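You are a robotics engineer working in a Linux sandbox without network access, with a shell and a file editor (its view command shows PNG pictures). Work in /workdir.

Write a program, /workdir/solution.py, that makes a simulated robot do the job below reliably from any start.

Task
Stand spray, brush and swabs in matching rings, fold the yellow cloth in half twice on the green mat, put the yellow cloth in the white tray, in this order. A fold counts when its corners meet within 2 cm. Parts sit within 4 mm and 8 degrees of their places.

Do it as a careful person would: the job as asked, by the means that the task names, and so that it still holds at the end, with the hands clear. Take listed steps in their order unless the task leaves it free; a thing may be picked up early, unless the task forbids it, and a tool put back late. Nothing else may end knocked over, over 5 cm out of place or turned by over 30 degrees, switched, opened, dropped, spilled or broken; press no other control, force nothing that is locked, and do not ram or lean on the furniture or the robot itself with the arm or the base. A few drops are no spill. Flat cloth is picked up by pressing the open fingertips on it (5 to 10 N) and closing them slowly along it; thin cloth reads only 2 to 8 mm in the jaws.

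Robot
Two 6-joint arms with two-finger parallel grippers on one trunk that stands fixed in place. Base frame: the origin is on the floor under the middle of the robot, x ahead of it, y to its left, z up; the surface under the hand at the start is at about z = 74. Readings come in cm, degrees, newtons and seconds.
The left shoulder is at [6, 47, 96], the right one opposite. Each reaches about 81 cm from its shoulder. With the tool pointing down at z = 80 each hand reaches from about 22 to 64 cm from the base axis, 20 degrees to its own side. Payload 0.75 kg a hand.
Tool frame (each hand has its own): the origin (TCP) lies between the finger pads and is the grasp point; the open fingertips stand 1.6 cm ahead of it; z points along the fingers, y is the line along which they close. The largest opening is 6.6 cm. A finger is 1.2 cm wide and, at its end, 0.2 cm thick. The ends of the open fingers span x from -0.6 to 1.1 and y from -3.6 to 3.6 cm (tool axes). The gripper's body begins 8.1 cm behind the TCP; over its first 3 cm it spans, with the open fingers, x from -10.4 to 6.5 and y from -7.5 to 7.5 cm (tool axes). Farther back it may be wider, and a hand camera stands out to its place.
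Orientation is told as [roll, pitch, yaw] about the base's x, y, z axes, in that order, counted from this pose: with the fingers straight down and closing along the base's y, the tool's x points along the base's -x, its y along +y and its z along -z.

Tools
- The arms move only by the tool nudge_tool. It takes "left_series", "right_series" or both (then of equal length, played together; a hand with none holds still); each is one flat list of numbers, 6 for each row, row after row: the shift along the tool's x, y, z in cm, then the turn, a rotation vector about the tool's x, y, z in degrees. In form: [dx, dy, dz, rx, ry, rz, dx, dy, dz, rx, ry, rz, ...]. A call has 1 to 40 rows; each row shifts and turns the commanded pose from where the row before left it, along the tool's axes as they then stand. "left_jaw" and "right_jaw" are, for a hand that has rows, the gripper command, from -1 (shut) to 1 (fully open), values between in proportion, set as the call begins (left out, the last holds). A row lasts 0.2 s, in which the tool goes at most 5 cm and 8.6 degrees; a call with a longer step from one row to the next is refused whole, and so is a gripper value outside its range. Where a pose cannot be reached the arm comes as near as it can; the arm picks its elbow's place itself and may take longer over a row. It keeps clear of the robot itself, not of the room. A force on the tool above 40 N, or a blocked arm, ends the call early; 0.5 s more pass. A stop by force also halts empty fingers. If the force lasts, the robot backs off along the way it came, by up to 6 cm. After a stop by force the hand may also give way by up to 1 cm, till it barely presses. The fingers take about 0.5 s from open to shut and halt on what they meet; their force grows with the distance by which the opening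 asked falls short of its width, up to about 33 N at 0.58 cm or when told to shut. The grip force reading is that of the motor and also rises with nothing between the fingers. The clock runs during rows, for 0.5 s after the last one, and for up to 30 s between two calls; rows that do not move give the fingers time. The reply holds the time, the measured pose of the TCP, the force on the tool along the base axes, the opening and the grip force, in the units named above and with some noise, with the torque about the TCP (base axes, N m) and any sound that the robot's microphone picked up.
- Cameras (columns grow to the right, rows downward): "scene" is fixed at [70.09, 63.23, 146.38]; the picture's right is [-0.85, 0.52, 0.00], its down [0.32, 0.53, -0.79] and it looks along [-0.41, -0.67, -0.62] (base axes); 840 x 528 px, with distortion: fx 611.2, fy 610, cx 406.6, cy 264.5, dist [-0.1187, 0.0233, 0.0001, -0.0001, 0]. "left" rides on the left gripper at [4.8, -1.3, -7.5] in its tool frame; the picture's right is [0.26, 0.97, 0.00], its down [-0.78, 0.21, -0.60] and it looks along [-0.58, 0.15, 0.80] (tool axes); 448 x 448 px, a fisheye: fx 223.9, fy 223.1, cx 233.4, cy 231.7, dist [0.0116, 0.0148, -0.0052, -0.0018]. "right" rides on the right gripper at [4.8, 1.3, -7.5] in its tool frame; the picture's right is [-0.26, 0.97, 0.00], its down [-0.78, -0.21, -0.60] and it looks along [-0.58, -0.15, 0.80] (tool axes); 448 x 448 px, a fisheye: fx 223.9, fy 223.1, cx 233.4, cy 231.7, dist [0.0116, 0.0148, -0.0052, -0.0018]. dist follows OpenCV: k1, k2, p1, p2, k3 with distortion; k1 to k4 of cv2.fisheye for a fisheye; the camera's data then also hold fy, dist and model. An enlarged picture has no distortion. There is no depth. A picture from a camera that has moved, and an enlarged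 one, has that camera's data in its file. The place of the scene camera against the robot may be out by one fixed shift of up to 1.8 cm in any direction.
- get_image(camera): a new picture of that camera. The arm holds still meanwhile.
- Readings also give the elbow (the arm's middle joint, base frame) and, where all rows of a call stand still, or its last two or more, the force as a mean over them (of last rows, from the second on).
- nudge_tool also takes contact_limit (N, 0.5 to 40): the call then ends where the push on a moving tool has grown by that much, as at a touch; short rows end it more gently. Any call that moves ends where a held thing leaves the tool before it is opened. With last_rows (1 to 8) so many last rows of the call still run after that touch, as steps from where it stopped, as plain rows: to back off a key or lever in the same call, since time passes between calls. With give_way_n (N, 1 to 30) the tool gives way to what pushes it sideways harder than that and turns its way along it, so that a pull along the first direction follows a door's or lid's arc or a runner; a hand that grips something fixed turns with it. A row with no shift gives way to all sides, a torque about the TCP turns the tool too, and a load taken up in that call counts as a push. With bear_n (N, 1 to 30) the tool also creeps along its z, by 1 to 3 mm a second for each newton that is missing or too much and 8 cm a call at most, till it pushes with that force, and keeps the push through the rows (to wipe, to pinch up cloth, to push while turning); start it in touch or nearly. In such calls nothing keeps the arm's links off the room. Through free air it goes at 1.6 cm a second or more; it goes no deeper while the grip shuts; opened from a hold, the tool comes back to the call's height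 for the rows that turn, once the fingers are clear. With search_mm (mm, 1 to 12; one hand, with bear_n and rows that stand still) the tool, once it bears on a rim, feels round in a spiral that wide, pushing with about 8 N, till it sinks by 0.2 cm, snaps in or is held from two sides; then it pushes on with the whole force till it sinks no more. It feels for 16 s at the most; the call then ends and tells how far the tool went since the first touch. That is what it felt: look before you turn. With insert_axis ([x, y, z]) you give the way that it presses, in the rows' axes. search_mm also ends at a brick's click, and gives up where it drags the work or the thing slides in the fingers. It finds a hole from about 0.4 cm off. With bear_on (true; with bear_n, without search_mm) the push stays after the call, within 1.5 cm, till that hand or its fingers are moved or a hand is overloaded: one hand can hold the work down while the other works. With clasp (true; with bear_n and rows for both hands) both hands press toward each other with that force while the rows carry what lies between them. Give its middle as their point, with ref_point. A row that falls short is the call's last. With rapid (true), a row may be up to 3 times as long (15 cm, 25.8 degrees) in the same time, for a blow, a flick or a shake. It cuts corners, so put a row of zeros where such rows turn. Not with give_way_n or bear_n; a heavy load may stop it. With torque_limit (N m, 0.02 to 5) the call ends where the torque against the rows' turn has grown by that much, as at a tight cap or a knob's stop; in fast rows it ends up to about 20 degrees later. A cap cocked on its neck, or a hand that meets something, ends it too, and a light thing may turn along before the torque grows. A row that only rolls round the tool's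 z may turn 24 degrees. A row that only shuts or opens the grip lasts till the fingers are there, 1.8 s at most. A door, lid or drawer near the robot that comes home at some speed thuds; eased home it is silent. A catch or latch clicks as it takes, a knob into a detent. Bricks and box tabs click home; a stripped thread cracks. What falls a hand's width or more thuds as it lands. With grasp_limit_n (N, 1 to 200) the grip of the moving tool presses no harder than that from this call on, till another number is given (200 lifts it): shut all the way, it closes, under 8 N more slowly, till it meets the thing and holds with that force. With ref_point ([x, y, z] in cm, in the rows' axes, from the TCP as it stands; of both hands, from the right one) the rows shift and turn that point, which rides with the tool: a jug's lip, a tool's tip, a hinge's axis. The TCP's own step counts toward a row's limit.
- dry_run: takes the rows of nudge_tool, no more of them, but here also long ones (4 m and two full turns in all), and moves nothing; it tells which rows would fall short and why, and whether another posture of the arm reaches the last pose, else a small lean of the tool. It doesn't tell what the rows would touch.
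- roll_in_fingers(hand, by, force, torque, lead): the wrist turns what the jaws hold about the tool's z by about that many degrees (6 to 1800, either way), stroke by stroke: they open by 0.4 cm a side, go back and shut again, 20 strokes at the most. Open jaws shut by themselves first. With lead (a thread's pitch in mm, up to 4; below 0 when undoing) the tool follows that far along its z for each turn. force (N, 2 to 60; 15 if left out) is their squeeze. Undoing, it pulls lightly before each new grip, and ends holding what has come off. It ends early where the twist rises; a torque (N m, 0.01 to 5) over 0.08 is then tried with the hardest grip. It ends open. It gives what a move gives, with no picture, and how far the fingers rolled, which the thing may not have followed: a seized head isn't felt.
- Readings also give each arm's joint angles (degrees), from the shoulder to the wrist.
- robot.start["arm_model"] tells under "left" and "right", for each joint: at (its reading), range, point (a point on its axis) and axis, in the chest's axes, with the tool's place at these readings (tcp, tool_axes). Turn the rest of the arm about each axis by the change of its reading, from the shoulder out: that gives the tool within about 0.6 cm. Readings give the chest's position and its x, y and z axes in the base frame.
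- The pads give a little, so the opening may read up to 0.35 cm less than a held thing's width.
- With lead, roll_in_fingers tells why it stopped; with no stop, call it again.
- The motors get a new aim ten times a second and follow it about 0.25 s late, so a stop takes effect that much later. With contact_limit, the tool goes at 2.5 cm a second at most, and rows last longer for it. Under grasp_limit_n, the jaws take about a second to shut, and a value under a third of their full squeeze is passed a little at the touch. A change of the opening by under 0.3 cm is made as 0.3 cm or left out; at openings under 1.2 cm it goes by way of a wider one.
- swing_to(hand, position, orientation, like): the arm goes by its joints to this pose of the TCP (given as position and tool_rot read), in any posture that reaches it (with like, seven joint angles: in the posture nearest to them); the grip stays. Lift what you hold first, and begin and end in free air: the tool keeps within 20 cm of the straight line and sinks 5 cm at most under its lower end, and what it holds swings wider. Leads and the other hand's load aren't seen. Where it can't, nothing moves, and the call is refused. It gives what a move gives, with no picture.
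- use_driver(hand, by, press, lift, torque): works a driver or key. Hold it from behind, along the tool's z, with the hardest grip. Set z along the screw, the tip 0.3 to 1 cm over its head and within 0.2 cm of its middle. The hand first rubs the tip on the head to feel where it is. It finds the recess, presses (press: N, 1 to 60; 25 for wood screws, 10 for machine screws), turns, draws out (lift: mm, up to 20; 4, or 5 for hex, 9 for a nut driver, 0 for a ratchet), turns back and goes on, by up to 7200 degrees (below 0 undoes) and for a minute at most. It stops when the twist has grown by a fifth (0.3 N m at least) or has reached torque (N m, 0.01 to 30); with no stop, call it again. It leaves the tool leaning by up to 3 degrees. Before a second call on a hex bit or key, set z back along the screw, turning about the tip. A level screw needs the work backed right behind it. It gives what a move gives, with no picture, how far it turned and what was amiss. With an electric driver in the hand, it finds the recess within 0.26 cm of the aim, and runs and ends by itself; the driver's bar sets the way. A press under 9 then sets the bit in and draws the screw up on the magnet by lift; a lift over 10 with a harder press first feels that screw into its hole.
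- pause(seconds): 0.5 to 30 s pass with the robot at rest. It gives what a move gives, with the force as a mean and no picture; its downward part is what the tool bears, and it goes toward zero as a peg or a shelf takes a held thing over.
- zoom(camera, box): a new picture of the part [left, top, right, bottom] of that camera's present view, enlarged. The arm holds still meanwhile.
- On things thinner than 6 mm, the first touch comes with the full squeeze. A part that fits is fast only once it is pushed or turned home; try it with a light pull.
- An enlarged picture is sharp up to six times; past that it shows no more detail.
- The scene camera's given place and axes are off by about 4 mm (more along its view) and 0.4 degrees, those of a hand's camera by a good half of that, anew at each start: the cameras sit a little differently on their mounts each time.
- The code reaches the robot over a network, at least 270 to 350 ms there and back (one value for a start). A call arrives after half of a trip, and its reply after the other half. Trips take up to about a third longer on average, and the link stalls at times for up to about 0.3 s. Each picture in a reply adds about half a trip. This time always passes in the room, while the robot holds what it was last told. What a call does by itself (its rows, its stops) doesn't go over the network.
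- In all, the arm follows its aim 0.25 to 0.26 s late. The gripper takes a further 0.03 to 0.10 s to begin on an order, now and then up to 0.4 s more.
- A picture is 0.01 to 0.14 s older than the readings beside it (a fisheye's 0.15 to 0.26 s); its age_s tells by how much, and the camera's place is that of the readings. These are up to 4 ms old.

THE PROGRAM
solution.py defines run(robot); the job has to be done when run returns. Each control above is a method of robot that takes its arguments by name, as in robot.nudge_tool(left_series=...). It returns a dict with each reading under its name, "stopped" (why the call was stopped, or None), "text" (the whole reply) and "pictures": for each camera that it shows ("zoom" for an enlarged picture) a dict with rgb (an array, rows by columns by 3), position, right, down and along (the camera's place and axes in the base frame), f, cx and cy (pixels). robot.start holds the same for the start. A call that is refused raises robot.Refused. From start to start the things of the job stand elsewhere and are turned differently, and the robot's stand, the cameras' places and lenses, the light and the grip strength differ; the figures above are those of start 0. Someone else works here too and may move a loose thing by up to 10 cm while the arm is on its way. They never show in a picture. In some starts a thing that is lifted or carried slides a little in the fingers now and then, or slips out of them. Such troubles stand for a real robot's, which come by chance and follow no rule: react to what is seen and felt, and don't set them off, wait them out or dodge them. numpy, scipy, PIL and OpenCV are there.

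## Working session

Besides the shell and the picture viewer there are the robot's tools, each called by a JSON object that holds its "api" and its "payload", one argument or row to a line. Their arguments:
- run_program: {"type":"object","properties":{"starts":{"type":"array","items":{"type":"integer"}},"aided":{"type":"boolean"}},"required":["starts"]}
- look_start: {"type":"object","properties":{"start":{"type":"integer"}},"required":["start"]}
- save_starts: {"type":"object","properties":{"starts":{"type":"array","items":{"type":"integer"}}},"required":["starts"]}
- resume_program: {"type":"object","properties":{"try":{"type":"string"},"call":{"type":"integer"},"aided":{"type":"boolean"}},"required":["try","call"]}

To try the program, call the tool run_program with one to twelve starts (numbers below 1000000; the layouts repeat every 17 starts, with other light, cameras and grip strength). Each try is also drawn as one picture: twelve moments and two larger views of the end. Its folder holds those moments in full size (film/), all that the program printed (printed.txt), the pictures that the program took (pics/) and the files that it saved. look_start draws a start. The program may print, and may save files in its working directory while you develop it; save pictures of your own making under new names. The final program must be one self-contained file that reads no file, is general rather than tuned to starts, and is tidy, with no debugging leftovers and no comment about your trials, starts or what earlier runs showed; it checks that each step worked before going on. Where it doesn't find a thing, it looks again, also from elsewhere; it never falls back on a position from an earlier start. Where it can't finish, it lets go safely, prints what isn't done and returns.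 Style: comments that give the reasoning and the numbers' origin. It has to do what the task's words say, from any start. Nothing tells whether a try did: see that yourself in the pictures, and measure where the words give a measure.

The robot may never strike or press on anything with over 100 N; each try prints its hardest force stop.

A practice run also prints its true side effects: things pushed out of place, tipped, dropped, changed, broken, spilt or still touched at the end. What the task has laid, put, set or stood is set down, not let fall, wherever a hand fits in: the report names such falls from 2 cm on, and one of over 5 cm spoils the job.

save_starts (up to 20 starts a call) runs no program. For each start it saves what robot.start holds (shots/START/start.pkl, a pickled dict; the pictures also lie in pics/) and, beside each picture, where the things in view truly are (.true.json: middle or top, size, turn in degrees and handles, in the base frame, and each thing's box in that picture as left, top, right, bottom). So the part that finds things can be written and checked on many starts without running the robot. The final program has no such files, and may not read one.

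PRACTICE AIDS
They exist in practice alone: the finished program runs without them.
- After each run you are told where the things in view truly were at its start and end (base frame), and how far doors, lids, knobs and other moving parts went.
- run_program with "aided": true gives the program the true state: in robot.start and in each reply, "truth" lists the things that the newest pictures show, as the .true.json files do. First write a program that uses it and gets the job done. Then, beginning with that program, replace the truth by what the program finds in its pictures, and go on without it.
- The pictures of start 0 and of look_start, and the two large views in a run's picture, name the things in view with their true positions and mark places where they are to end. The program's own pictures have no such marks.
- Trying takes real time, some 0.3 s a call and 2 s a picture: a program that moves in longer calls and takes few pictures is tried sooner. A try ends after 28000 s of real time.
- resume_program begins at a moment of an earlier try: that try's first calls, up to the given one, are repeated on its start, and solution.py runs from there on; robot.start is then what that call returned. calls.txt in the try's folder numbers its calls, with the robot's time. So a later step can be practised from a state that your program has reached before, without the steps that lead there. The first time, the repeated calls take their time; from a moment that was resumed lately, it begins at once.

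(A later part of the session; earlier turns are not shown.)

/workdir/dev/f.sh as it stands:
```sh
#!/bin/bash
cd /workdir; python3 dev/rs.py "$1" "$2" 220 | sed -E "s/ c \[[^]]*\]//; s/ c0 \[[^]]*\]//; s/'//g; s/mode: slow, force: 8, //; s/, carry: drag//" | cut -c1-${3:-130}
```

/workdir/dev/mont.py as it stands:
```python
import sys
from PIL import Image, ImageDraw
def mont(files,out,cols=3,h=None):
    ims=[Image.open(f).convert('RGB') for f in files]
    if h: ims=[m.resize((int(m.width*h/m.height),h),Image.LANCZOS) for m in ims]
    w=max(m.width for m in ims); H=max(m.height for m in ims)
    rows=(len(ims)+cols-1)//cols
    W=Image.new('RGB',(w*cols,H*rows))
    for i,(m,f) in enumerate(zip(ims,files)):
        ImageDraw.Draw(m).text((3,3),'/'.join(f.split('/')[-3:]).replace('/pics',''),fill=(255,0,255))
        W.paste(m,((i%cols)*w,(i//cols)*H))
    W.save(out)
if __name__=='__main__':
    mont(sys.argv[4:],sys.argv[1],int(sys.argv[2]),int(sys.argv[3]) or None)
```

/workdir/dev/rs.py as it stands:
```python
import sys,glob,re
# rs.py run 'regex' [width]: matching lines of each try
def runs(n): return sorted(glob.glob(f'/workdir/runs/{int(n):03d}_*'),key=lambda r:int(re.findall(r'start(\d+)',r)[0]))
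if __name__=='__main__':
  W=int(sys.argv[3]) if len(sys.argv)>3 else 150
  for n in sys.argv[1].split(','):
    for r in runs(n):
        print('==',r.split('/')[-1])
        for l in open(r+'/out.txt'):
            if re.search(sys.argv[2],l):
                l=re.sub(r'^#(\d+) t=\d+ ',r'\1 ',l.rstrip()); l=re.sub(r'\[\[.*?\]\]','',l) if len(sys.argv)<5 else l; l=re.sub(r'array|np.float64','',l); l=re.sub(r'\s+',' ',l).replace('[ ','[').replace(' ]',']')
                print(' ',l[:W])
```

{"api": "run_program", "payload": {
  "starts": [0,19,37,55,73,91,109,128,146,164,182,202],
  "aided": true
}}

```text
start 0: the program ran to its end; ended at 218 s after 132 calls; force stops 0; side effects: none; picture: runs/029_start0/film.png
truly, at the start (base frame, cm): screen spray middle [61.4, -45.0, 79.6], turned 40.0 degrees; dust brush middle [69.0, -16.5, 78.2], turned 88.0 degrees; swab tube middle [67.9, -31.0, 78.0], turned -88.0 degrees; yellow cloth middle [46.0, 7.0, 74.3], its own corners [[27.6, 22.0, 74.3], [31.1, -10.2, 74.3], [63.3, -7.4, 74.3], [59.8, 24.8, 74.3]], 100% lying open; green mat top [47.3, 8.0, 74.2], turned 90.0 degrees; white tray top [39.1, -25.0, 74.4], turned 90.0 degrees; battery cell middle [34.8, -43.0, 75.5], turned -90.0 degrees; battery cell middle [38.8, -43.0, 75.5], turned 90.0 degrees; white tray middle [41.8, -25.0, 75.7], turned -90.0 degrees; battery cell middle [42.8, -43.0, 75.5], turned 90.0 degrees; battery cell middle [46.8, -43.0, 75.5], turned -90.0 degrees; cell rest middle [44.8, -43.0, 74.5], turned -90.0 degrees; battery cell middle [50.8, -43.0, 75.5], turned -90.0 degrees; battery cell middle [54.8, -43.0, 75.5], turned 90.0 degrees; lower battery shell middle [44.8, -64.0, 74.6], turned -90.0 degrees
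truly, at the end (base frame, cm): screen spray middle [61.4, -45.0, 79.6], turned 40.0 degrees; dust brush middle [69.0, -16.5, 78.2], turned 88.0 degrees; swab tube middle [67.9, -31.0, 78.0], turned -88.0 degrees; yellow cloth middle [39.6, -24.8, 74.9], its own corners [[31.3, -17.2, 74.7], [31.9, -16.5, 74.9], [32.0, -18.2, 75.3], [32.3, -17.2, 74.5]], 25% lying open; green mat top [47.3, 8.0, 74.2], turned 90.0 degrees; white tray top [39.1, -25.0, 74.4], turned 90.0 degrees; white tray middle [41.8, -25.0, 75.7], turned -90.0 degrees; battery cell middle [34.8, -43.0, 75.5], turned -90.0 degrees; battery cell middle [38.8, -43.0, 75.5], turned 90.0 degrees; battery cell middle [42.8, -43.0, 75.5], turned 90.0 degrees; cell rest middle [44.8, -43.0, 74.5], turned -90.0 degrees; battery cell middle [46.8, -43.0, 75.5], turned -90.0 degrees; battery cell middle [50.8, -43.0, 75.5], turned -90.0 degrees; battery cell middle [54.8, -43.0, 75.5], turned 90.0 degrees; port board middle [48.8, 58.8, 75.6], turned -90.0 degrees; phone battery middle [48.7, 65.4, 75.7], turned -90.0 degrees

start 19: the program ran to its end; ended at 228 s after 136 calls; force stops 0; side effects: none; picture: runs/029_start19/film.png
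truly, at the start (base frame, cm): screen spray middle [71.4, -23.9, 79.6], turned 0.0 degrees; dust brush middle [58.7, -35.9, 78.2], turned -178.0 degrees; swab tube middle [58.8, -26.3, 78.0], turned -145.0 degrees; yellow cloth middle [50.5, -1.5, 74.3], its own corners [[31.9, 13.1, 74.3], [35.9, -18.9, 74.3], [68.0, -15.5, 74.3], [64.0, 16.5, 74.3]], 100% lying open; green mat top [47.3, -2.0, 74.2], turned 90.0 degrees; white tray top [39.1, -35.0, 74.4], turned 90.0 degrees; white tray middle [41.8, -35.0, 75.7], turned -90.0 degrees; battery cell middle [38.8, -53.0, 75.5], turned 90.0 degrees; battery cell middle [42.8, -53.0, 75.5], turned 90.0 degrees; battery cell middle [34.8, -53.0, 75.5], turned -90.0 degrees; battery cell middle [46.8, -53.0, 75.5], turned -90.0 degrees; cell rest middle [44.8, -53.0, 74.5], turned -90.0 degrees; battery cell middle [50.8, -53.0, 75.5], turned -90.0 degrees; battery cell middle [54.8, -53.0, 75.5], turned 90.0 degrees; lower battery shell middle [44.8, -74.0, 74.6], turned -90.0 degrees
truly, at the end (base frame, cm): screen spray middle [71.4, -23.9, 79.6], turned 0.0 degrees; dust brush middle [58.7, -35.9, 78.2], turned -178.0 degrees; swab tube middle [58.8, -26.3, 78.0], turned -145.0 degrees; yellow cloth middle [38.8, -33.4, 74.9], its own corners [[30.5, -25.1, 75.9], [31.9, -25.1, 76.1], [31.1, -27.7, 75.0], [31.4, -25.8, 74.5]], 26% lying open; green mat top [47.3, -2.0, 74.2], turned 90.0 degrees; white tray top [39.1, -35.0, 74.4], turned 90.0 degrees; white tray middle [41.8, -35.0, 75.7], turned -90.0 degrees; battery cell middle [34.8, -53.0, 75.5], turned -90.0 degrees; battery cell middle [38.8, -53.0, 75.5], turned 90.0 degrees; battery cell middle [42.8, -53.0, 75.5], turned 90.0 degrees; cell rest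 middle [44.8, -53.0, 74.5], turned -90.0 degrees; battery cell middle [46.8, -53.0, 75.5], turned -90.0 degrees; battery cell middle [50.8, -53.0, 75.5], turned -90.0 degrees; battery cell middle [54.8, -53.0, 75.5], turned 90.0 degrees; port board middle [48.8, 48.8, 75.6], turned -90.0 degrees; phone battery middle [48.7, 55.4, 75.7], turned -90.0 degrees

start 37: the program ran to its end; ended at 227 s after 133 calls; force stops 0; side effects: none; picture: runs/029_start37/film.png
truly, at the start (base frame, cm): screen spray middle [63.0, -22.0, 79.6], turned 85.0 degrees; dust brush middle [58.3, -20.8, 78.2], turned 3.0 degrees; swab tube middle [67.3, -28.1, 78.0], turned 127.0 degrees; yellow cloth middle [45.0, 7.6, 74.3], its own corners [[26.8, 22.7, 74.3], [30.0, -9.4, 74.3], [62.2, -6.9, 74.3], [58.9, 25.3, 74.3]], 100% lying open; green mat top [47.3, 8.0, 74.2], turned 90.0 degrees; white tray top [39.1, -25.0, 74.4], turned 90.0 degrees; white tray middle [41.8, -25.0, 75.7], turned -90.0 degrees; battery cell middle [42.8, -43.0, 75.5], turned 90.0 degrees; battery cell middle [38.8, -43.0, 75.5], turned 90.0 degrees; battery cell middle [46.8, -43.0, 75.5], turned -90.0 degrees; battery cell middle [34.8, -43.0, 75.5], turned -90.0 degrees; cell rest middle [44.8, -43.0, 74.5], turned -90.0 degrees; battery cell middle [50.8, -43.0, 75.5], turned -90.0 degrees; battery cell middle [54.8, -43.0, 75.5], turned 90.0 degrees
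truly, at the end (base frame, cm): screen spray middle [63.0, -22.0, 79.6], turned 85.0 degrees; dust brush middle [58.3, -20.8, 78.2], turned 3.0 degrees; swab tube middle [67.3, -28.1, 78.0], turned 127.0 degrees; yellow cloth middle [38.9, -24.9, 75.0], its own corners [[29.6, -17.7, 74.7], [33.6, -15.9, 74.5], [31.9, -17.9, 74.8], [30.7, -17.3, 74.5]], 27% lying open; green mat top [47.3, 8.0, 74.2], turned 90.0 degrees; white tray top [39.1, -25.0, 74.4], turned 90.0 degrees; white tray middle [41.8, -25.0, 75.7], turned -90.0 degrees; battery cell middle [34.8, -43.0, 75.5], turned -90.0 degrees; battery cell middle [38.8, -43.0, 75.5], turned 90.0 degrees; battery cell middle [42.8, -43.0, 75.5], turned 90.0 degrees; cell rest middle [44.8, -43.0, 74.5], turned -90.0 degrees; battery cell middle [46.8, -43.0, 75.5], turned -90.0 degrees; battery cell middle [50.8, -43.0, 75.5], turned -90.0 degrees; battery cell middle [54.8, -43.0, 75.5], turned 90.0 degrees; port board middle [48.8, 58.8, 75.6], turned -90.0 degrees; phone battery middle [48.7, 65.4, 75.7], turned -90.0 degrees

start 55: the program ran to its end; ended at 225 s after 135 calls; force stops 0; side effects: none; picture: runs/029_start55/film.png
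truly, at the start (base frame, cm): screen spray middle [63.7, -40.5, 79.6], turned -136.0 degrees; dust brush middle [59.7, -25.6, 78.2], turned -145.0 degrees; swab tube middle [68.8, -22.5, 78.0], turned -136.0 degrees; yellow cloth middle [47.5, 6.2, 74.3], its own corners [[29.7, 21.9, 74.3], [32.0, -10.4, 74.3], [64.2, -8.8, 74.3], [62.0, 23.4, 74.3]], 100% lying open; green mat top [47.3, 3.0, 74.2], turned 90.0 degrees; white tray top [39.1, -30.0, 74.4], turned 90.0 degrees; white tray middle [41.8, -30.0, 75.7], turned -90.0 degrees; battery cell middle [38.8, -48.0, 75.5], turned 90.0 degrees; battery cell middle [42.8, -48.0, 75.5], turned 90.0 degrees; battery cell middle [34.8, -48.0, 75.5], turned -90.0 degrees; battery cell middle [46.8, -48.0, 75.5], turned -90.0 degrees; cell rest middle [44.8, -48.0, 74.5], turned -90.0 degrees; battery cell middle [50.8, -48.0, 75.5], turned -90.0 degrees; battery cell middle [54.8, -48.0, 75.5], turned 90.0 degrees
truly, at the end (base frame, cm): screen spray middle [63.7, -40.5, 79.6], turned -136.0 degrees; dust brush middle [59.7, -25.6, 78.2], turned -145.0 degrees; swab tube middle [68.8, -22.5, 78.0], turned -136.0 degrees; yellow cloth middle [39.5, -29.9, 74.9], its own corners [[30.6, -22.7, 74.7], [31.2, -23.0, 74.9], [31.5, -23.5, 75.3], [31.5, -23.1, 74.5]], 25% lying open; green mat top [47.3, 3.0, 74.2], turned 90.0 degrees; white tray top [39.1, -30.0, 74.4], turned 90.0 degrees; white tray middle [41.8, -30.0, 75.7], turned -90.0 degrees; battery cell middle [34.8, -48.0, 75.5], turned -90.0 degrees; battery cell middle [38.8, -48.0, 75.5], turned 90.0 degrees; battery cell middle [42.8, -48.0, 75.5], turned 90.0 degrees; cell rest middle [44.8, -48.0, 74.5], turned -90.0 degrees; battery cell middle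 [46.8, -48.0, 75.5], turned -90.0 degrees; battery cell middle [50.8, -48.0, 75.5], turned -90.0 degrees; battery cell middle [54.8, -48.0, 75.5], turned 90.0 degrees; port board middle [48.8, 53.8, 75.6], turned -90.0 degrees; loudspeaker middle [54.7, 53.8, 75.7], turned -90.0 degrees

start 73: the program ran to its end; ended at 225 s after 134 calls; force stops 0; side effects: none; picture: runs/029_start73/film.png
truly, at the start (base frame, cm): screen spray middle [72.9, -24.1, 79.6], turned 88.0 degrees; dust brush middle [60.4, -28.3, 78.2], turned -36.0 degrees; swab tube middle [61.7, -41.7, 78.0], turned 133.0 degrees; yellow cloth middle [48.7, -3.0, 74.3], its own corners [[29.2, 10.5, 74.3], [35.2, -21.3, 74.3], [67.0, -16.0, 74.3], [61.1, 15.8, 74.3]], 100% lying open; green mat top [47.3, -2.0, 74.2], turned 90.0 degrees; white tray top [39.1, -35.0, 74.4], turned 90.0 degrees; white tray middle [41.8, -35.0, 75.7], turned -90.0 degrees; battery cell middle [34.8, -53.0, 75.5], turned -90.0 degrees; battery cell middle [38.8, -53.0, 75.5], turned 90.0 degrees; battery cell middle [42.8, -53.0, 75.5], turned 90.0 degrees; battery cell middle [46.8, -53.0, 75.5], turned -90.0 degrees; cell rest middle [44.8, -53.0, 74.5], turned -90.0 degrees; battery cell middle [50.8, -53.0, 75.5], turned -90.0 degrees; battery cell middle [54.8, -53.0, 75.5], turned 90.0 degrees
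truly, at the end (base frame, cm): screen spray middle [72.9, -24.1, 79.6], turned 88.0 degrees; dust brush middle [60.4, -28.3, 78.2], turned -36.0 degrees; swab tube middle [61.7, -41.7, 78.0], turned 133.0 degrees; yellow cloth middle [38.8, -34.5, 75.0], its own corners [[29.8, -27.7, 74.5], [31.9, -25.1, 75.8], [38.6, -37.5, 75.4], [32.3, -27.1, 74.5]], 28% lying open; green mat top [47.3, -2.0, 74.2], turned 90.0 degrees; white tray top [39.1, -35.0, 74.4], turned 90.0 degrees; white tray middle [41.8, -35.0, 75.7], turned -90.0 degrees; battery cell middle [34.8, -53.0, 75.5], turned -90.0 degrees; battery cell middle [38.8, -53.0, 75.5], turned 90.0 degrees; battery cell middle [42.8, -53.0, 75.5], turned 90.0 degrees; cell rest middle [44.8, -53.0, 74.5], turned -90.0 degrees; battery cell middle [46.8, -53.0, 75.5], turned -90.0 degrees; battery cell middle [50.8, -53.0, 75.5], turned -90.0 degrees; battery cell middle [54.8, -53.0, 75.5], turned 90.0 degrees; port board middle [48.8, 48.8, 75.6], turned -90.0 degrees; phone battery middle [48.7, 55.4, 75.7], turned -90.0 degrees

start 91: the program ran to its end; ended at 297 s after 166 calls; force stops 0; side effects: none; picture: runs/029_start91/film.png
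truly, at the start (base frame, cm): screen spray middle [61.7, -24.2, 79.6], turned 8.0 degrees; dust brush middle [62.6, -29.8, 78.2], turned 40.0 degrees; swab tube middle [70.8, -25.1, 78.0], turned -26.0 degrees; yellow cloth middle [49.1, 4.6, 74.3], its own corners [[30.7, 19.5, 74.3], [34.2, -12.6, 74.3], [66.4, -9.7, 74.3], [62.9, 22.4, 74.3]], 100% lying open; green mat top [47.3, 8.0, 74.2], turned 90.0 degrees; white tray top [39.1, -25.0, 74.4], turned 90.0 degrees; white tray middle [41.8, -25.0, 75.7], turned -90.0 degrees; battery cell middle [34.8, -43.0, 75.5], turned -90.0 degrees; battery cell middle [38.8, -43.0, 75.5], turned 90.0 degrees; battery cell middle [42.8, -43.0, 75.5], turned 90.0 degrees; battery cell middle [46.8, -43.0, 75.5], turned -90.0 degrees; cell rest middle [44.8, -43.0, 74.5], turned -90.0 degrees; battery cell middle [50.8, -43.0, 75.5], turned -90.0 degrees; battery cell middle [54.8, -43.0, 75.5], turned 90.0 degrees; lower battery shell middle [44.8, -64.0, 74.6], turned -90.0 degrees
truly, at the end (base frame, cm): screen spray middle [61.7, -24.2, 79.6], turned 8.0 degrees; dust brush middle [62.6, -29.8, 78.2], turned 40.0 degrees; swab tube middle [70.8, -25.1, 78.0], turned -26.0 degrees; yellow cloth middle [38.6, -25.2, 74.9], its own corners [[29.6, -18.8, 74.5], [30.8, -16.6, 75.3], [30.7, -18.5, 76.2], [32.2, -18.0, 74.5]], 27% lying open; green mat top [47.3, 8.0, 74.2], turned 90.0 degrees; white tray top [39.1, -25.0, 74.4], turned 90.0 degrees; white tray middle [41.8, -25.0, 75.7], turned -90.0 degrees; battery cell middle [34.8, -43.0, 75.5], turned -90.0 degrees; battery cell middle [38.8, -43.0, 75.5], turned 90.0 degrees; battery cell middle [42.8, -43.0, 75.5], turned 90.0 degrees; cell rest middle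 [44.8, -43.0, 74.5], turned -90.0 degrees; battery cell middle [46.8, -43.0, 75.5], turned -90.0 degrees; battery cell middle [50.8, -43.0, 75.5], turned -90.0 degrees; battery cell middle [54.8, -43.0, 75.5], turned 90.0 degrees; port board middle [48.8, 58.8, 75.6], turned -90.0 degrees; loudspeaker middle [54.7, 58.8, 75.7], turned -90.0 degrees

start 109: the program ran to its end; ended at 223 s after 134 calls; force stops 0; side effects: none; picture: runs/029_start109/film.png
truly, at the start (base frame, cm): screen spray middle [67.1, -28.9, 79.6], turned -89.0 degrees; dust brush middle [61.1, -39.8, 78.2], turned 88.0 degrees; swab tube middle [60.5, -25.8, 78.0], turned -92.0 degrees; yellow cloth middle [49.2, 7.8, 74.3], its own corners [[32.6, 24.6, 74.3], [32.7, -7.7, 74.3], [65.0, -8.3, 74.3], [64.9, 24.0, 74.3]], 100% lying open; green mat top [47.3, 8.0, 74.2], turned 90.0 degrees; white tray top [39.1, -25.0, 74.4], turned 90.0 degrees; minus contact middle [35.6, -83.1, 75.5], turned -90.0 degrees; bridge contact middle [42.2, -83.1, 75.5], turned -90.0 degrees; contact rest middle [44.8, -85.5, 74.5], turned -90.0 degrees; lower battery shell middle [44.8, -64.0, 74.6], turned -90.0 degrees; white tray middle [41.8, -25.0, 75.7], turned -90.0 degrees; upper battery shell middle [56.3, -64.0, 74.7], turned -90.0 degrees; battery cell middle [34.8, -43.0, 75.5], turned -90.0 degrees
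truly, at the end (base frame, cm): screen spray middle [67.1, -28.9, 79.6], turned -89.0 degrees; dust brush middle [61.1, -39.8, 78.2], turned 88.0 degrees; swab tube middle [60.5, -25.8, 78.0], turned -92.0 degrees; yellow cloth middle [39.1, -25.3, 75.0], its own corners [[31.0, -17.5, 74.7], [32.5, -16.4, 74.8], [32.3, -18.5, 76.4], [32.2, -17.4, 74.5]], 26% lying open; green mat top [47.3, 8.0, 74.2], turned 90.0 degrees; white tray top [39.1, -25.0, 74.4], turned 90.0 degrees; white tray middle [41.8, -25.0, 75.7], turned -90.0 degrees; battery cell middle [34.8, -43.0, 75.5], turned -90.0 degrees; battery cell middle [38.8, -43.0, 75.5], turned 90.0 degrees; battery cell middle [42.8, -43.0, 75.5], turned 90.0 degrees; cell rest middle [44.8, -43.0, 74.5], turned -90.0 degrees; battery cell middle [46.8, -43.0, 75.5], turned -90.0 degrees; battery cell middle [50.8, -43.0, 75.5], turned -90.0 degrees; battery cell middle [54.8, -43.0, 75.5], turned 90.0 degrees; port board middle [48.8, 58.8, 75.6], turned -90.0 degrees; loudspeaker middle [54.7, 58.8, 75.7], turned -90.0 degrees

start 128: the program ran to its end; ended at 215 s after 137 calls; force stops 0; side effects: none; picture: runs/029_start128/film.png
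truly, at the start (base frame, cm): screen spray middle [60.0, -22.8, 79.6], turned 149.0 degrees; dust brush middle [60.8, -35.2, 78.2], turned -93.0 degrees; swab tube middle [68.4, -33.7, 78.0], turned -13.0 degrees; yellow cloth middle [45.0, 10.9, 74.3], its own corners [[26.7, 25.9, 74.3], [30.1, -6.2, 74.3], [62.2, -3.5, 74.3], [58.8, 28.6, 74.3]], 100% lying open; green mat top [47.3, 8.0, 74.2], turned 90.0 degrees; white tray top [39.1, -25.0, 74.4], turned 90.0 degrees; battery cell middle [42.8, -43.0, 75.5], turned 90.0 degrees; battery cell middle [38.8, -43.0, 75.5], turned 90.0 degrees; battery cell middle [46.8, -43.0, 75.5], turned -90.0 degrees; battery cell middle [34.8, -43.0, 75.5], turned -90.0 degrees; cell rest middle [44.8, -43.0, 74.5], turned -90.0 degrees; battery cell middle [50.8, -43.0, 75.5], turned -90.0 degrees; battery cell middle [54.8, -43.0, 75.5], turned 90.0 degrees; white tray middle [41.8, -25.0, 75.7], turned -90.0 degrees; lower battery shell middle [44.8, -64.0, 74.6], turned -90.0 degrees; upper battery shell middle [56.3, -64.0, 74.7], turned -90.0 degrees
truly, at the end (base frame, cm): screen spray middle [60.0, -22.8, 79.6], turned 149.0 degrees; dust brush middle [60.8, -35.2, 78.2], turned -93.0 degrees; swab tube middle [68.4, -33.7, 78.0], turned -13.0 degrees; yellow cloth middle [39.1, -24.7, 74.9], its own corners [[31.0, -16.3, 74.7], [30.9, -17.0, 75.1], [31.1, -18.6, 76.3], [32.4, -17.2, 74.5]], 27% lying open; green mat top [47.3, 8.0, 74.2], turned 90.0 degrees; white tray top [39.1, -25.0, 74.4], turned 90.0 degrees; white tray middle [41.8, -25.0, 75.7], turned -90.0 degrees; battery cell middle [34.8, -43.0, 75.5], turned -90.0 degrees; battery cell middle [38.8, -43.0, 75.5], turned 90.0 degrees; battery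 cell middle [42.8, -43.0, 75.5], turned 90.0 degrees; cell rest middle [44.8, -43.0, 74.5], turned -90.0 degrees; battery cell middle [46.8, -43.0, 75.5], turned -90.0 degrees; battery cell middle [50.8, -43.0, 75.5], turned -90.0 degrees; battery cell middle [54.8, -43.0, 75.5], turned 90.0 degrees; port board middle [48.8, 58.8, 75.6], turned -90.0 degrees; phone battery middle [48.7, 65.4, 75.7], turned -90.0 degrees

start 146: the program ran to its end; ended at 214 s after 133 calls; force stops 0; side effects: none; picture: runs/029_start146/film.png
truly, at the start (base frame, cm): screen spray middle [68.1, -14.7, 79.6], turned 152.0 degrees; dust brush middle [72.3, -28.3, 78.2], turned -13.0 degrees; swab tube middle [62.2, -30.9, 78.0], turned -96.0 degrees; yellow cloth middle [45.4, 7.4, 74.3], its own corners [[27.6, 23.0, 74.3], [29.9, -9.2, 74.3], [62.2, -7.6, 74.3], [59.8, 24.7, 74.3]], 100% lying open; green mat top [47.3, 8.0, 74.2], turned 90.0 degrees; white tray top [39.1, -25.0, 74.4], turned 90.0 degrees; white tray middle [41.8, -25.0, 75.7], turned -90.0 degrees; battery cell middle [38.8, -43.0, 75.5], turned 90.0 degrees; battery cell middle [34.8, -43.0, 75.5], turned -90.0 degrees; battery cell middle [42.8, -43.0, 75.5], turned 90.0 degrees; battery cell middle [46.8, -43.0, 75.5], turned -90.0 degrees; cell rest middle [44.8, -43.0, 74.5], turned -90.0 degrees; battery cell middle [50.8, -43.0, 75.5], turned -90.0 degrees; battery cell middle [54.8, -43.0, 75.5], turned 90.0 degrees
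truly, at the end (base frame, cm): screen spray middle [68.1, -14.7, 79.6], turned 152.0 degrees; dust brush middle [72.3, -28.3, 78.2], turned -13.0 degrees; swab tube middle [62.2, -30.9, 78.0], turned -96.0 degrees; yellow cloth middle [40.0, -24.8, 74.9], its own corners [[31.2, -17.2, 74.7], [33.3, -16.0, 74.9], [33.1, -17.2, 75.0], [32.1, -17.4, 74.5]], 27% lying open; green mat top [47.3, 8.0, 74.2], turned 90.0 degrees; white tray top [39.1, -25.0, 74.4], turned 90.0 degrees; white tray middle [41.8, -25.0, 75.7], turned -90.0 degrees; battery cell middle [34.8, -43.0, 75.5], turned -90.0 degrees; battery cell middle [38.8, -43.0, 75.5], turned 90.0 degrees; battery cell middle [42.8, -43.0, 75.5], turned 90.0 degrees; cell rest middle [44.8, -43.0, 74.5], turned -90.0 degrees; battery cell middle [46.8, -43.0, 75.5], turned -90.0 degrees; battery cell middle [50.8, -43.0, 75.5], turned -90.0 degrees; battery cell middle [54.8, -43.0, 75.5], turned 90.0 degrees; port board middle [48.8, 58.8, 75.6], turned -90.0 degrees; phone battery middle [48.7, 65.4, 75.7], turned -90.0 degrees

start 164: the program ran to its end; ended at 296 s after 167 calls; force stops 0; side effects: none; picture: runs/029_start164/film.png
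truly, at the start (base frame, cm): screen spray middle [59.4, -21.9, 79.6], turned -11.0 degrees; dust brush middle [61.1, -36.8, 78.2], turned 155.0 degrees; swab tube middle [58.9, -27.8, 78.0], turned -26.0 degrees; yellow cloth middle [45.3, 7.2, 74.3], its own corners [[26.5, 21.6, 74.3], [31.0, -10.4, 74.3], [63.0, -6.6, 74.3], [58.5, 25.4, 74.3]], 100% lying open; green mat top [47.3, 8.0, 74.2], turned 90.0 degrees; white tray top [39.1, -25.0, 74.4], turned 90.0 degrees; battery cell middle [38.8, -43.0, 75.5], turned 90.0 degrees; battery cell middle [34.8, -43.0, 75.5], turned -90.0 degrees; battery cell middle [42.8, -43.0, 75.5], turned 90.0 degrees; white tray middle [41.8, -25.0, 75.7], turned -90.0 degrees; battery cell middle [46.8, -43.0, 75.5], turned -90.0 degrees; cell rest middle [44.8, -43.0, 74.5], turned -90.0 degrees; battery cell middle [50.8, -43.0, 75.5], turned -90.0 degrees; battery cell middle [54.8, -43.0, 75.5], turned 90.0 degrees; lower battery shell middle [44.8, -64.0, 74.6], turned -90.0 degrees
truly, at the end (base frame, cm): screen spray middle [59.4, -21.9, 79.6], turned -11.0 degrees; dust brush middle [61.1, -36.8, 78.2], turned 155.0 degrees; swab tube middle [58.9, -27.8, 78.0], turned -26.0 degrees; yellow cloth middle [37.9, -25.5, 75.0], its own corners [[29.8, -17.5, 74.6], [31.3, -18.6, 76.3], [30.6, -20.1, 76.2], [30.4, -19.4, 74.5]], 26% lying open; green mat top [47.3, 8.0, 74.2], turned 90.0 degrees; white tray top [39.1, -25.0, 74.4], turned 90.0 degrees; white tray middle [41.8, -25.0, 75.7], turned -90.0 degrees; battery cell middle [34.8, -43.0, 75.5], turned -90.0 degrees; battery cell middle [38.8, -43.0, 75.5], turned 90.0 degrees; battery cell middle [42.8, -43.0, 75.5], turned 90.0 degrees; cell rest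 middle [44.8, -43.0, 74.5], turned -90.0 degrees; battery cell middle [46.8, -43.0, 75.5], turned -90.0 degrees; battery cell middle [50.8, -43.0, 75.5], turned -90.0 degrees; battery cell middle [54.8, -43.0, 75.5], turned 90.0 degrees; port board middle [48.8, 58.8, 75.6], turned -90.0 degrees; loudspeaker middle [54.7, 58.8, 75.7], turned -90.0 degrees

start 182: the program ran to its end; ended at 235 s after 135 calls; force stops 0; side effects: none; picture: runs/029_start182/film.png
truly, at the start (base frame, cm): screen spray middle [67.5, -30.7, 79.6], turned 66.0 degrees; dust brush middle [62.2, -31.6, 78.2], turned 88.0 degrees; swab tube middle [62.9, -17.7, 78.0], turned 175.0 degrees; yellow cloth middle [49.0, 7.6, 74.3], its own corners [[30.0, 21.7, 74.3], [34.9, -10.2, 74.3], [66.9, -6.0, 74.3], [62.0, 26.0, 74.3]], 100% lying open; green mat top [47.3, 8.0, 74.2], turned 90.0 degrees; white tray top [39.1, -25.0, 74.4], turned 90.0 degrees; battery cell middle [46.8, -43.0, 75.5], turned -90.0 degrees; battery cell middle [50.8, -43.0, 75.5], turned -90.0 degrees; battery cell middle [42.8, -43.0, 75.5], turned 90.0 degrees; battery cell middle [54.8, -43.0, 75.5], turned 90.0 degrees; battery cell middle [38.8, -43.0, 75.5], turned 90.0 degrees; cell rest middle [44.8, -43.0, 74.5], turned -90.0 degrees; battery cell middle [34.8, -43.0, 75.5], turned -90.0 degrees; white tray middle [41.8, -25.0, 75.7], turned -90.0 degrees; lower battery shell middle [44.8, -64.0, 74.6], turned -90.0 degrees; upper battery shell middle [56.3, -64.0, 74.7], turned -90.0 degrees
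truly, at the end (base frame, cm): screen spray middle [67.5, -30.7, 79.6], turned 66.0 degrees; dust brush middle [62.2, -31.6, 78.2], turned 88.0 degrees; swab tube middle [62.9, -17.7, 78.0], turned 175.0 degrees; yellow cloth middle [38.4, -24.9, 75.0], its own corners [[29.8, -18.1, 74.7], [30.1, -17.7, 74.9], [30.5, -17.9, 76.1], [29.9, -18.9, 74.5]], 26% lying open; green mat top [47.3, 8.0, 74.2], turned 90.0 degrees; white tray top [39.1, -25.0, 74.4], turned 90.0 degrees; white tray middle [41.8, -25.0, 75.7], turned -90.0 degrees; battery cell middle [34.8, -43.0, 75.5], turned -90.0 degrees; battery cell middle [38.8, -43.0, 75.5], turned 90.0 degrees; battery cell middle [42.8, -43.0, 75.5], turned 90.0 degrees; cell rest middle [44.8, -43.0, 74.5], turned -90.0 degrees; battery cell middle [46.8, -43.0, 75.5], turned -90.0 degrees; battery cell middle [50.8, -43.0, 75.5], turned -90.0 degrees; battery cell middle [54.8, -43.0, 75.5], turned 90.0 degrees; port board middle [48.8, 58.8, 75.6], turned -90.0 degrees; phone battery middle [48.7, 65.4, 75.7], turned -90.0 degrees

start 202: the program ran to its end; ended at 228 s after 136 calls; force stops 0; side effects: none; picture: runs/029_start202/film.png
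truly, at the start (base frame, cm): screen spray middle [65.6, -42.1, 79.6], turned 99.0 degrees; dust brush middle [62.4, -29.7, 78.2], turned -149.0 degrees; swab tube middle [59.4, -42.3, 78.0], turned 51.0 degrees; yellow cloth middle [46.4, 0.3, 74.3], its own corners [[29.2, 16.6, 74.3], [30.3, -15.7, 74.3], [62.6, -15.3, 74.3], [61.5, 17.0, 74.3]], 100% lying open; green mat top [47.3, -2.0, 74.2], turned 90.0 degrees; white tray top [39.1, -35.0, 74.4], turned 90.0 degrees; minus contact middle [35.6, -93.1, 75.5], turned -90.0 degrees; bridge contact middle [42.2, -93.1, 75.5], turned -90.0 degrees; lower battery shell middle [44.8, -74.0, 74.6], turned -90.0 degrees; contact rest middle [44.8, -95.5, 74.5], turned -90.0 degrees; battery cell middle [34.8, -53.0, 75.5], turned -90.0 degrees; battery cell middle [38.8, -53.0, 75.5], turned 90.0 degrees; white tray middle [41.8, -35.0, 75.7], turned -90.0 degrees; battery cell middle [42.8, -53.0, 75.5], turned 90.0 degrees; upper battery shell middle [56.3, -74.0, 74.7], turned -90.0 degrees; cell rest middle [44.8, -53.0, 74.5], turned -90.0 degrees
truly, at the end (base frame, cm): screen spray middle [65.6, -42.1, 79.6], turned 99.0 degrees; dust brush middle [62.4, -29.7, 78.2], turned -149.0 degrees; swab tube middle [59.4, -42.3, 78.0], turned 51.0 degrees; yellow cloth middle [38.8, -34.2, 74.9], its own corners [[29.8, -28.1, 74.5], [30.4, -25.7, 74.5], [30.8, -27.0, 74.7], [30.7, -29.2, 74.5]], 27% lying open; green mat top [47.3, -2.0, 74.2], turned 90.0 degrees; white tray top [39.1, -35.0, 74.4], turned 90.0 degrees; white tray middle [41.8, -35.0, 75.7], turned -90.0 degrees; battery cell middle [34.8, -53.0, 75.5], turned -90.0 degrees; battery cell middle [38.8, -53.0, 75.5], turned 90.0 degrees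; battery cell middle [42.8, -53.0, 75.5], turned 90.0 degrees; cell rest middle [44.8, -53.0, 74.5], turned -90.0 degrees; battery cell middle [46.8, -53.0, 75.5], turned -90.0 degrees; battery cell middle [50.8, -53.0, 75.5], turned -90.0 degrees; battery cell middle [54.8, -53.0, 75.5], turned 90.0 degrees; port board middle [48.8, 48.8, 75.6], turned -90.0 degrees; loudspeaker middle [54.7, 48.8, 75.7], turned -90.0 degrees
```

```bash
cd /workdir; dev/f.sh 029 ' V |NIP left [1-3]|NIP right [1-3]|reopen|FOLD|EMPTY|PINCHED|moved|TRAY|TROUBLE' 150 | sed -E 's/, e2: 2.2, H: 9//; s/over: -0.3, dT: 3.2, rT: 12, L: 11, //'; python3 dev/mont.py /tmp/m.png 6 300 $(for s in 0 19 37 55 73 91 109 128 146 164 182 202; do ls runs/029_start$s/dbg_*FOLD2_left.png; done)
```

```text
== 029_start0
  0 V {e: 3.0, d: 3.3, roll: 7.5, first: R, wipe: 0, HT: 6}
  43 FOLD1 top 75.7 3-0 [-1.1 -0.7 -0.2] 2-1 [-0.9 -0.4 -0.1] 0-1 [32.4 -1.1 0.1] max 33.3
  57 PINCHED right 0 -10 0.19 0.19 aim -0.1 drift -0.2 c1 [2.4 -12.2 -0.7] c2 [3.2 -11.5 -0.8]
  70 PINCHED left 0 -10 0.23 0.21 aim 0.0 drift 0.2 c1 [0.6 -2.3 1.7] c2 [0.2 -0.7 1.4]
  85 moved [-0.1 0.1 0.] miss [-0.04 0.05 0.] [-0.01 0.08 -0.08] 0.21 0.19
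  95 FOLD2 top 76.6 3-0 [-1.1 -0.8 -0.2] 2-1 [-1.3 -0.3 0.5] 0-1 [-0.9 0.7 -0.1] max 2.0
  115 PINCHED right 0 -18 0.4 0.29 aim -0.5 drift 0.8 c1 [-13.7 -7.4 -3.1] c2 [-12.2 -7.1 -2.7]
  132 TRAY top 77.1 3-0 [1. 0. -0.2] 2-1 [0.1 -1.7 0.4] 0-1 [-0.6 -0.7 -0.2] max 1.7
== 029_start19
  0 V {e: 3.0, d: 4.2, roll: 7.5, first: R, wipe: 0, HT: 8}
  44 FOLD1 top 76.0 3-0 [-1.1 -1.1 -0.2] 2-1 [-1. -0.3 -0.1] 0-1 [32.3 -0.9 0.1] max 33.3
  60 PINCHED right 0 -10 0.38 0.26 aim -0.1 drift -0.1 c1 [3.1 -12.2 0.8] c2 [4.2 -11.2 -1.8]
  74 PINCHED left 0 -10 0.26 0.26 aim -0.1 drift 0.5 c1 [0.7 -2.1 3.] c2 [0.6 -0.7 2.2]
  89 moved [-0.3 0.1 0.] miss [-0.07 -0.12 0.04] [-0.22 0.1 -0.02] 0.26 0.26
  99 FOLD2 top 77.3 3-0 [-0.9 -1.1 -0.2] 2-1 [-1.9 0.5 0.3] 0-1 [-0.4 1.5 -0.1] max 2.0
  119 PINCHED right 0 -20 0.87 0.81 aim -0.2 drift 0.6 c1 [-14.3 -6.4 -2.7] c2 [-12.1 -6.9 -2.4]
  136 TRAY top 77.6 3-0 [0.9 -0.7 -1.4] 2-1 [-0.8 -2.6 -1.1] 0-1 [-1.4 0. -0.2] max 2.9
== 029_start37
  0 V {e: 3.0, d: 3.3, roll: 10.5, first: R, wipe: 0, HT: 6}
  43 FOLD1 top 75.6 3-0 [-1.6 -0.6 -0.1] 2-1 [-1.2 -0.6 -0.1] 0-1 [32.2 0.3 0.] max 33.4
  58 PINCHED right 0 -10 0.3 0.3 aim -0.2 drift -0.1 c1 [2.7 -11.4 -1.3] c2 [3.6 -11.9 -1.5]
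  71 PINCHED left 0 -10 0.16 0.14 aim -0.1 drift 0.1 c1 [-0.1 -0.2 1.2] c2 [1.2 -1.6 -0.7]
  86 moved [-0.5 0.3 0.] miss [-0.03 0.05 0.08] [0.23 0.21 0.43] 0.14 0.3
  96 FOLD2 top 78.5 3-0 [-1.1 -0.9 -0.2] 2-1 [-7.7 -5.9 -1.1] 0-1 [5. 3.7 -2.7] max 16.0
  116 PINCHED right 0 -20 0.32 0.3 aim -0.3 drift 0.9 c1 [-7.2 -5.1 0.3] c2 [-0.3 0.7 0.4]
  133 TRAY top 77.8 3-0 [1.1 0.4 -0.2] 2-1 [-1.7 -2. 0.3] 0-1 [-4. -1.8 0.2] max 4.4
== 029_start55
  0 V {e: 3.0, d: 4.2, roll: 10.5, first: R, wipe: 1, HT: 8}
  43 FOLD1 top 76.1 3-0 [-1.2 -0.3 -0.2] 2-1 [-1.2 -0.2 -0.1] 0-1 [32.3 -2. 0.1] max 33.5
  58 PINCHED right 0 -10 0.32 0.27 aim -0.3 drift 0.2 c1 [3.3 -12.8 1.1] c2 [4.7 -12. -0.9]
  72 PINCHED left 0 -10 0.29 0.29 aim -0.1 drift 0.0 c1 [1.1 -2.9 4.2] c2 [1.8 -0.8 1.4]
  87 moved [-0.5 0.4 0.] miss [0.05 -0.05 0.31] [-0.09 0.08 0.22] 0.29 0.27
  98 FOLD2 top 76.8 3-0 [-1.1 -0.6 -0.1] 2-1 [-0.3 -0.5 0.4] 0-1 [-1. 0.7 -0.1] max 2.1
  118 PINCHED right 0 -26 0.34 0.32 aim -0.3 drift 0.5 c1 [-11.7 -8.2 -3.2] c2 [-11.1 -7.6 -2.7]
  135 TRAY top 77.1 3-0 [0.9 -0.4 -0.2] 2-1 [0.3 -0.5 0.4] 0-1 [-0.6 0.3 -0.2] max 1.3
== 029_start73
  0 V {e: 3.0, d: 3.3, roll: 7.5, first: L, wipe: 1, HT: 6}
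  44 FOLD1 top 75.7 3-0 [-1.1 -0.5 -0.2] 2-1 [-1.1 -0.1 -0.1] 0-1 [32.2 -1.7 0.1] max 33.3
  58 PINCHED left 0 -10 0.26 0.26 aim -0.2 drift 0.5 c1 [2.1 -1.2 0.7] c2 [1.9 -2.4 -1.7]
  72 PINCHED right 0 -10 0.7 0.24 aim -0.2 drift 0.4 c1 [1.8 -10.8 1.6] c2 [2.2 -12.6 -1.3]
  87 moved [-2.2 2.1 0.] miss [0.04 -0.22 0.01] [0.05 -0.07 0.24] 0.26 0.24
  98 FOLD2 top 77.3 3-0 [0.5 -2.4 -0.1] 2-1 [-14.3 -6.8 0.3] 0-1 [-4.7 3.4 -0.1] max 15.8
  117 PINCHED right 0 -20 0.9 0.54 aim -0.3 drift 1.9 c1 [-16. -7.4 -1.1] c2 [-2.4 1.5 -0.3]
  134 TRAY top 77.7 3-0 [2.5 0.6 0.] 2-1 [6.7 -12.4 -0.4] 0-1 [-2.1 -2.6 -1.3] max 14.1
== 029_start91
  0 V {e: 3.0, d: 4.2, roll: 7.5, first: L, wipe: 1, HT: 8}
  22 reopened span 30.7 76.0
  31 NIP left 1 [1.02] 0.74 0.22 aim err -0.31 ASYM 1.86 span 26.8
  36 reopened span 26.8 76.3
  45 NIP left 2 [0.68] 0.68 0.22 aim err 0.17 ASYM -1.09 span 25.5
  72 FOLD1 top 76.4 3-0 [-0.2 -2.4 0.] 2-1 [0.1 -0.3 -0.1] 0-1 [32.3 -1.9 -0.1] max 32.4
  87 PINCHED left 0 -10 0.4 0.37 aim 0.1 drift 0.0 c1 [1.7 -2.4 0.8] c2 [1.2 -2.4 0.2]
  102 PINCHED right 0 -10 0.34 0.34 aim -0.0 drift -0.4 c1 [1.8 -12.1 0.8] c2 [1.3 -12. 0.2]
  117 moved [-0.3 0.1 0.] miss [-0.02 -0.28 0.31] [-0.23 0.08 0.06] 0.37 0.34
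  128 FOLD2 top 76.4 3-0 [0.1 -2.5 -0.1] 2-1 [-0.7 -0.2 0.6] 0-1 [-2.5 1.6 -0.6] max 3.0
  148 PINCHED right 0 -20 0.56 0.47 aim -0.9 drift 1.6 c1 [-13.9 -7.9 -1.5] c2 [-11.6 -7.7 -0.6]
  166 TRAY top 77.1 3-0 [2.6 0.8 0.] 2-1 [-0.1 -1.9 0.9] 0-1 [-1.2 -2.2 -0.8] max 2.7
== 029_start109
  0 V {e: 3.0, d: 3.3, roll: 10.5, first: L, wipe: 0, HT: 6}
  44 FOLD1 top 75.5 3-0 [-1.4 -0.7 -0.1] 2-1 [-1.1 -0.1 -0.1] 0-1 [32.3 -0.6 0.] max 33.4
  59 PINCHED left 0 -10 0.29 0.26 aim -0.1 drift 0.4 c1 [0.2 -3. 3.] c2 [0.6 -2.4 0.3]
  72 PINCHED right 0 -10 0.23 0.23 aim -0.1 drift -0.5 c1 [0.9 -12.4 4.8] c2 [1.2 -12.1 1.9]
  87 moved [-0.8 0.5 0.] miss [-0.14 -0.07 -0.09] [-0.05 0.12 0.09] 0.26 0.23
  97 FOLD2 top 78.5 3-0 [-0.6 -1.2 -0.2] 2-1 [-7.5 0.5 1.3] 0-1 [-2.6 2.4 0.2] max 7.6
  117 PINCHED right 0 -22 0.29 0.29 aim -0.4 drift 0.6 c1 [-13.1 -6.5 -3.6] c2 [-5. -6. -2.2]
  134 TRAY top 77.1 3-0 [1.2 0.1 -0.2] 2-1 [-0.2 -2.1 1.6] 0-1 [-1.5 -1.1 -0.1] max 2.6
== 029_start128
  0 V {e: 3.0, d: 4.2, roll: 10.5, first: L, wipe: 0, HT: 8}
  44 FOLD1 top 76.4 3-0 [-1.3 -1.4 -0.1] 2-1 [-1.2 -0.1 -0.1] 0-1 [32.3 -0.4 0.] max 33.5
  60 PINCHED left 0 -38 0.26 0.26 aim -0.1 drift -0.1 c1 [0.6 -3.1 2.6] c2 [0.7 -2.5 0.1]
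  75 PINCHED right 0 -10 0.67 0.6 aim -0.2 drift -0.2 c1 [1.3 -13.7 3.5] c2 [1.4 -13.3 0.8]
  90 moved [-0.1 0. 0.] miss [0.08 -0.07 0.24] [0.04 -0.01 -0.12] 0.26 0.6
  100 FOLD2 top 77.0 3-0 [-1.3 -1.4 0.] 2-1 [-1.3 -0.5 1.3] 0-1 [-0.6 -0.3 -0.5] max 2.6
  120 PINCHED right 0 -18 0.7 0.29 aim -0.5 drift 1.2 c1 [-13.1 -8.3 -2.1] c2 [-11.6 -7.8 -1.]
  137 TRAY top 77.1 3-0 [1.4 -0.9 -0.2] 2-1 [0.2 -1.6 1.2] 0-1 [0.1 0.7 -0.4] max 2.8
== 029_start146
  0 V {e: 3.0, d: 3.3, roll: 7.5, first: R, wipe: 0, HT: 6}
  43 FOLD1 top 75.9 3-0 [-1.5 -0.6 -0.2] 2-1 [-1.2 -0.5 -0.1] 0-1 [32.2 -2.2 0.1] max 33.4
  58 PINCHED right 0 -10 0.26 0.26 aim -0.1 drift 0.2 c1 [2.5 -13.3 0.1] c2 [3.5 -12.3 -2.1]
  71 PINCHED left 0 -10 0.23 0.23 aim -0.0 drift 0.2 c1 [-0. -2.3 2.6] c2 [-0. -2.1 1.2]
  86 moved [-0.6 0.4 0.] miss [-0.11 -0.45 0.32] [-0.03 0.43 0.28] 0.23 0.26
  96 FOLD2 top 76.9 3-0 [-0.9 -1. -0.2] 2-1 [-1. -0.1 0.3] 0-1 [-1.8 2. 0.2] max 2.9
  116 PINCHED right 0 -18 0.33 0.3 aim -0.3 drift 0.5 c1 [-13.3 -6.7 -3.1] c2 [-11.8 -6.8 -2.8]
  133 TRAY top 77.2 3-0 [0.9 -0.2 -0.2] 2-1 [-0.2 -1.2 0.1] 0-1 [-2.1 -1.2 -0.2] max 2.4
== 029_start164
  0 V {e: 3.0, d: 4.2, roll: 7.5, first: R, wipe: 1, HT: 8}
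  31 reopened span 28.4 77.9
  40 NIP right 1 [0.26] 0.22 0.22 aim err 0.16 ASYM -0.59 span 27.0
  45 reopened span 27.0 78.1
  54 NIP right 2 [0.73] 0.27 0.27 aim err -0.26 ASYM -0.11 span 26.1
  71 FOLD1 top 75.8 3-0 [-1.4 -0.3 -0.1] 2-1 [-1.2 -0.4 -0.1] 0-1 [32.4 0.5 0.] max 33.6
  87 PINCHED right 0 -10 0.32 0.27 aim -0.1 drift 0.2 c1 [2.8 -10.5 -2.1] c2 [3.4 -9.2 -2.1]
  101 PINCHED left 0 -10 0.34 0.32 aim -0.0 drift -0.1 c1 [-0.2 -0.3 0.5] c2 [-0.3 0.8 0.2]
  116 moved [-0.7 0. 0.] miss [0.1 -0.28 0.52] [-0. 0.11 0.3] 0.32 0.27
  127 FOLD2 top 78.4 3-0 [-1.4 -0.5 -0.1] 2-1 [-1.5 -0.8 1.1] 0-1 [-0.9 2.4 -1.1] max 3.9
  150 PINCHED right 0 -16 0.75 0.75 aim -0.2 drift -0.1 c1 [-12.3 -7. -1.8] c2 [-10.9 -6.9 -1.7]
  167 TRAY top 77.3 3-0 [0.6 -1.9 -0.1] 2-1 [-0.7 -1.5 -0.1] 0-1 [-1.5 1.1 -1.7] max 3.2
== 029_start182
  0 V {e: 3.0, d: 3.3, roll: 10.5, first: R, wipe: 1, HT: 6}
  44 FOLD1 top 76.2 3-0 [-2.1 1. 0.] 2-1 [-1.8 -0.2 -0.1] 0-1 [32.3 -2.6 0.] max 34.2
  58 PINCHED right 0 -10 0.29 0.29 aim -0.0 drift 0.4 c1 [1.5 -12.8 0.1] c2 [2.9 -12.1 -0.8]
  72 PINCHED left 0 -10 0.67 0.26 aim -0.1 drift -0.1 c1 [0.6 -3. 2.6] c2 [1.9 -0.7 -0.]
  87 moved [-1.1 0.7 0.] miss [-0.19 -0.44 0.14] [-0.45 -0.03 -0.45] 0.26 0.29
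  98 FOLD2 top 76.8 3-0 [-1.1 0.2 -0.1] 2-1 [0.6 -0.4 1.] 0-1 [-2.2 0.8 0.] max 4.3
  118 PINCHED right 0 -22 0.89 0.84 aim -0.3 drift 0.5 c1 [-13.3 -7.3 -2.2] c2 [-13.3 -7. -1.1]
  135 TRAY top 77.6 3-0 [0.1 -0.8 -0.2] 2-1 [0.4 -0.2 1.2] 0-1 [-0.3 -0.4 -0.2] max 2.0
== 029_start202
  0 V {e: 3.0, d: 4.2, roll: 10.5, first: R, wipe: 1, HT: 8}
  44 FOLD1 top 76.3 3-0 [-1.1 -0.6 -0.2] 2-1 [-1.1 -0.1 -0.1] 0-1 [32.2 -1.8 0.1] max 33.3
  59 PINCHED right 0 -10 0.3 0.28 aim -0.3 drift -0.5 c1 [3.6 -12.3 0.6] c2 [4.7 -11.8 -0.4]
  73 PINCHED left 0 -10 0.23 0.23 aim -0.2 drift -0.4 c1 [0.5 -2.5 3.8] c2 [0.6 -1.5 2.8]
  88 moved [-0.2 0.3 0.] miss [0.05 -0.43 0.52] [-0.33 0.16 0.25] 0.22 0.28
  99 FOLD2 top 76.7 3-0 [-1.7 -0.6 0.] 2-1 [-0.2 -0.4 0.2] 0-1 [-2.1 1.1 0.] max 3.8
  118 PINCHED right 0 -22 0.64 0.28 aim -0.3 drift 1.4 c1 [-14.9 -9. -1.9] c2 [-13.4 -8.4 -1.4]
  136 TRAY top 77.0 3-0 [0.9 -1.1 0.] 2-1 [0.4 -1.3 0.2] 0-1 [-0.6 -2.4 0.] max 3.5
```

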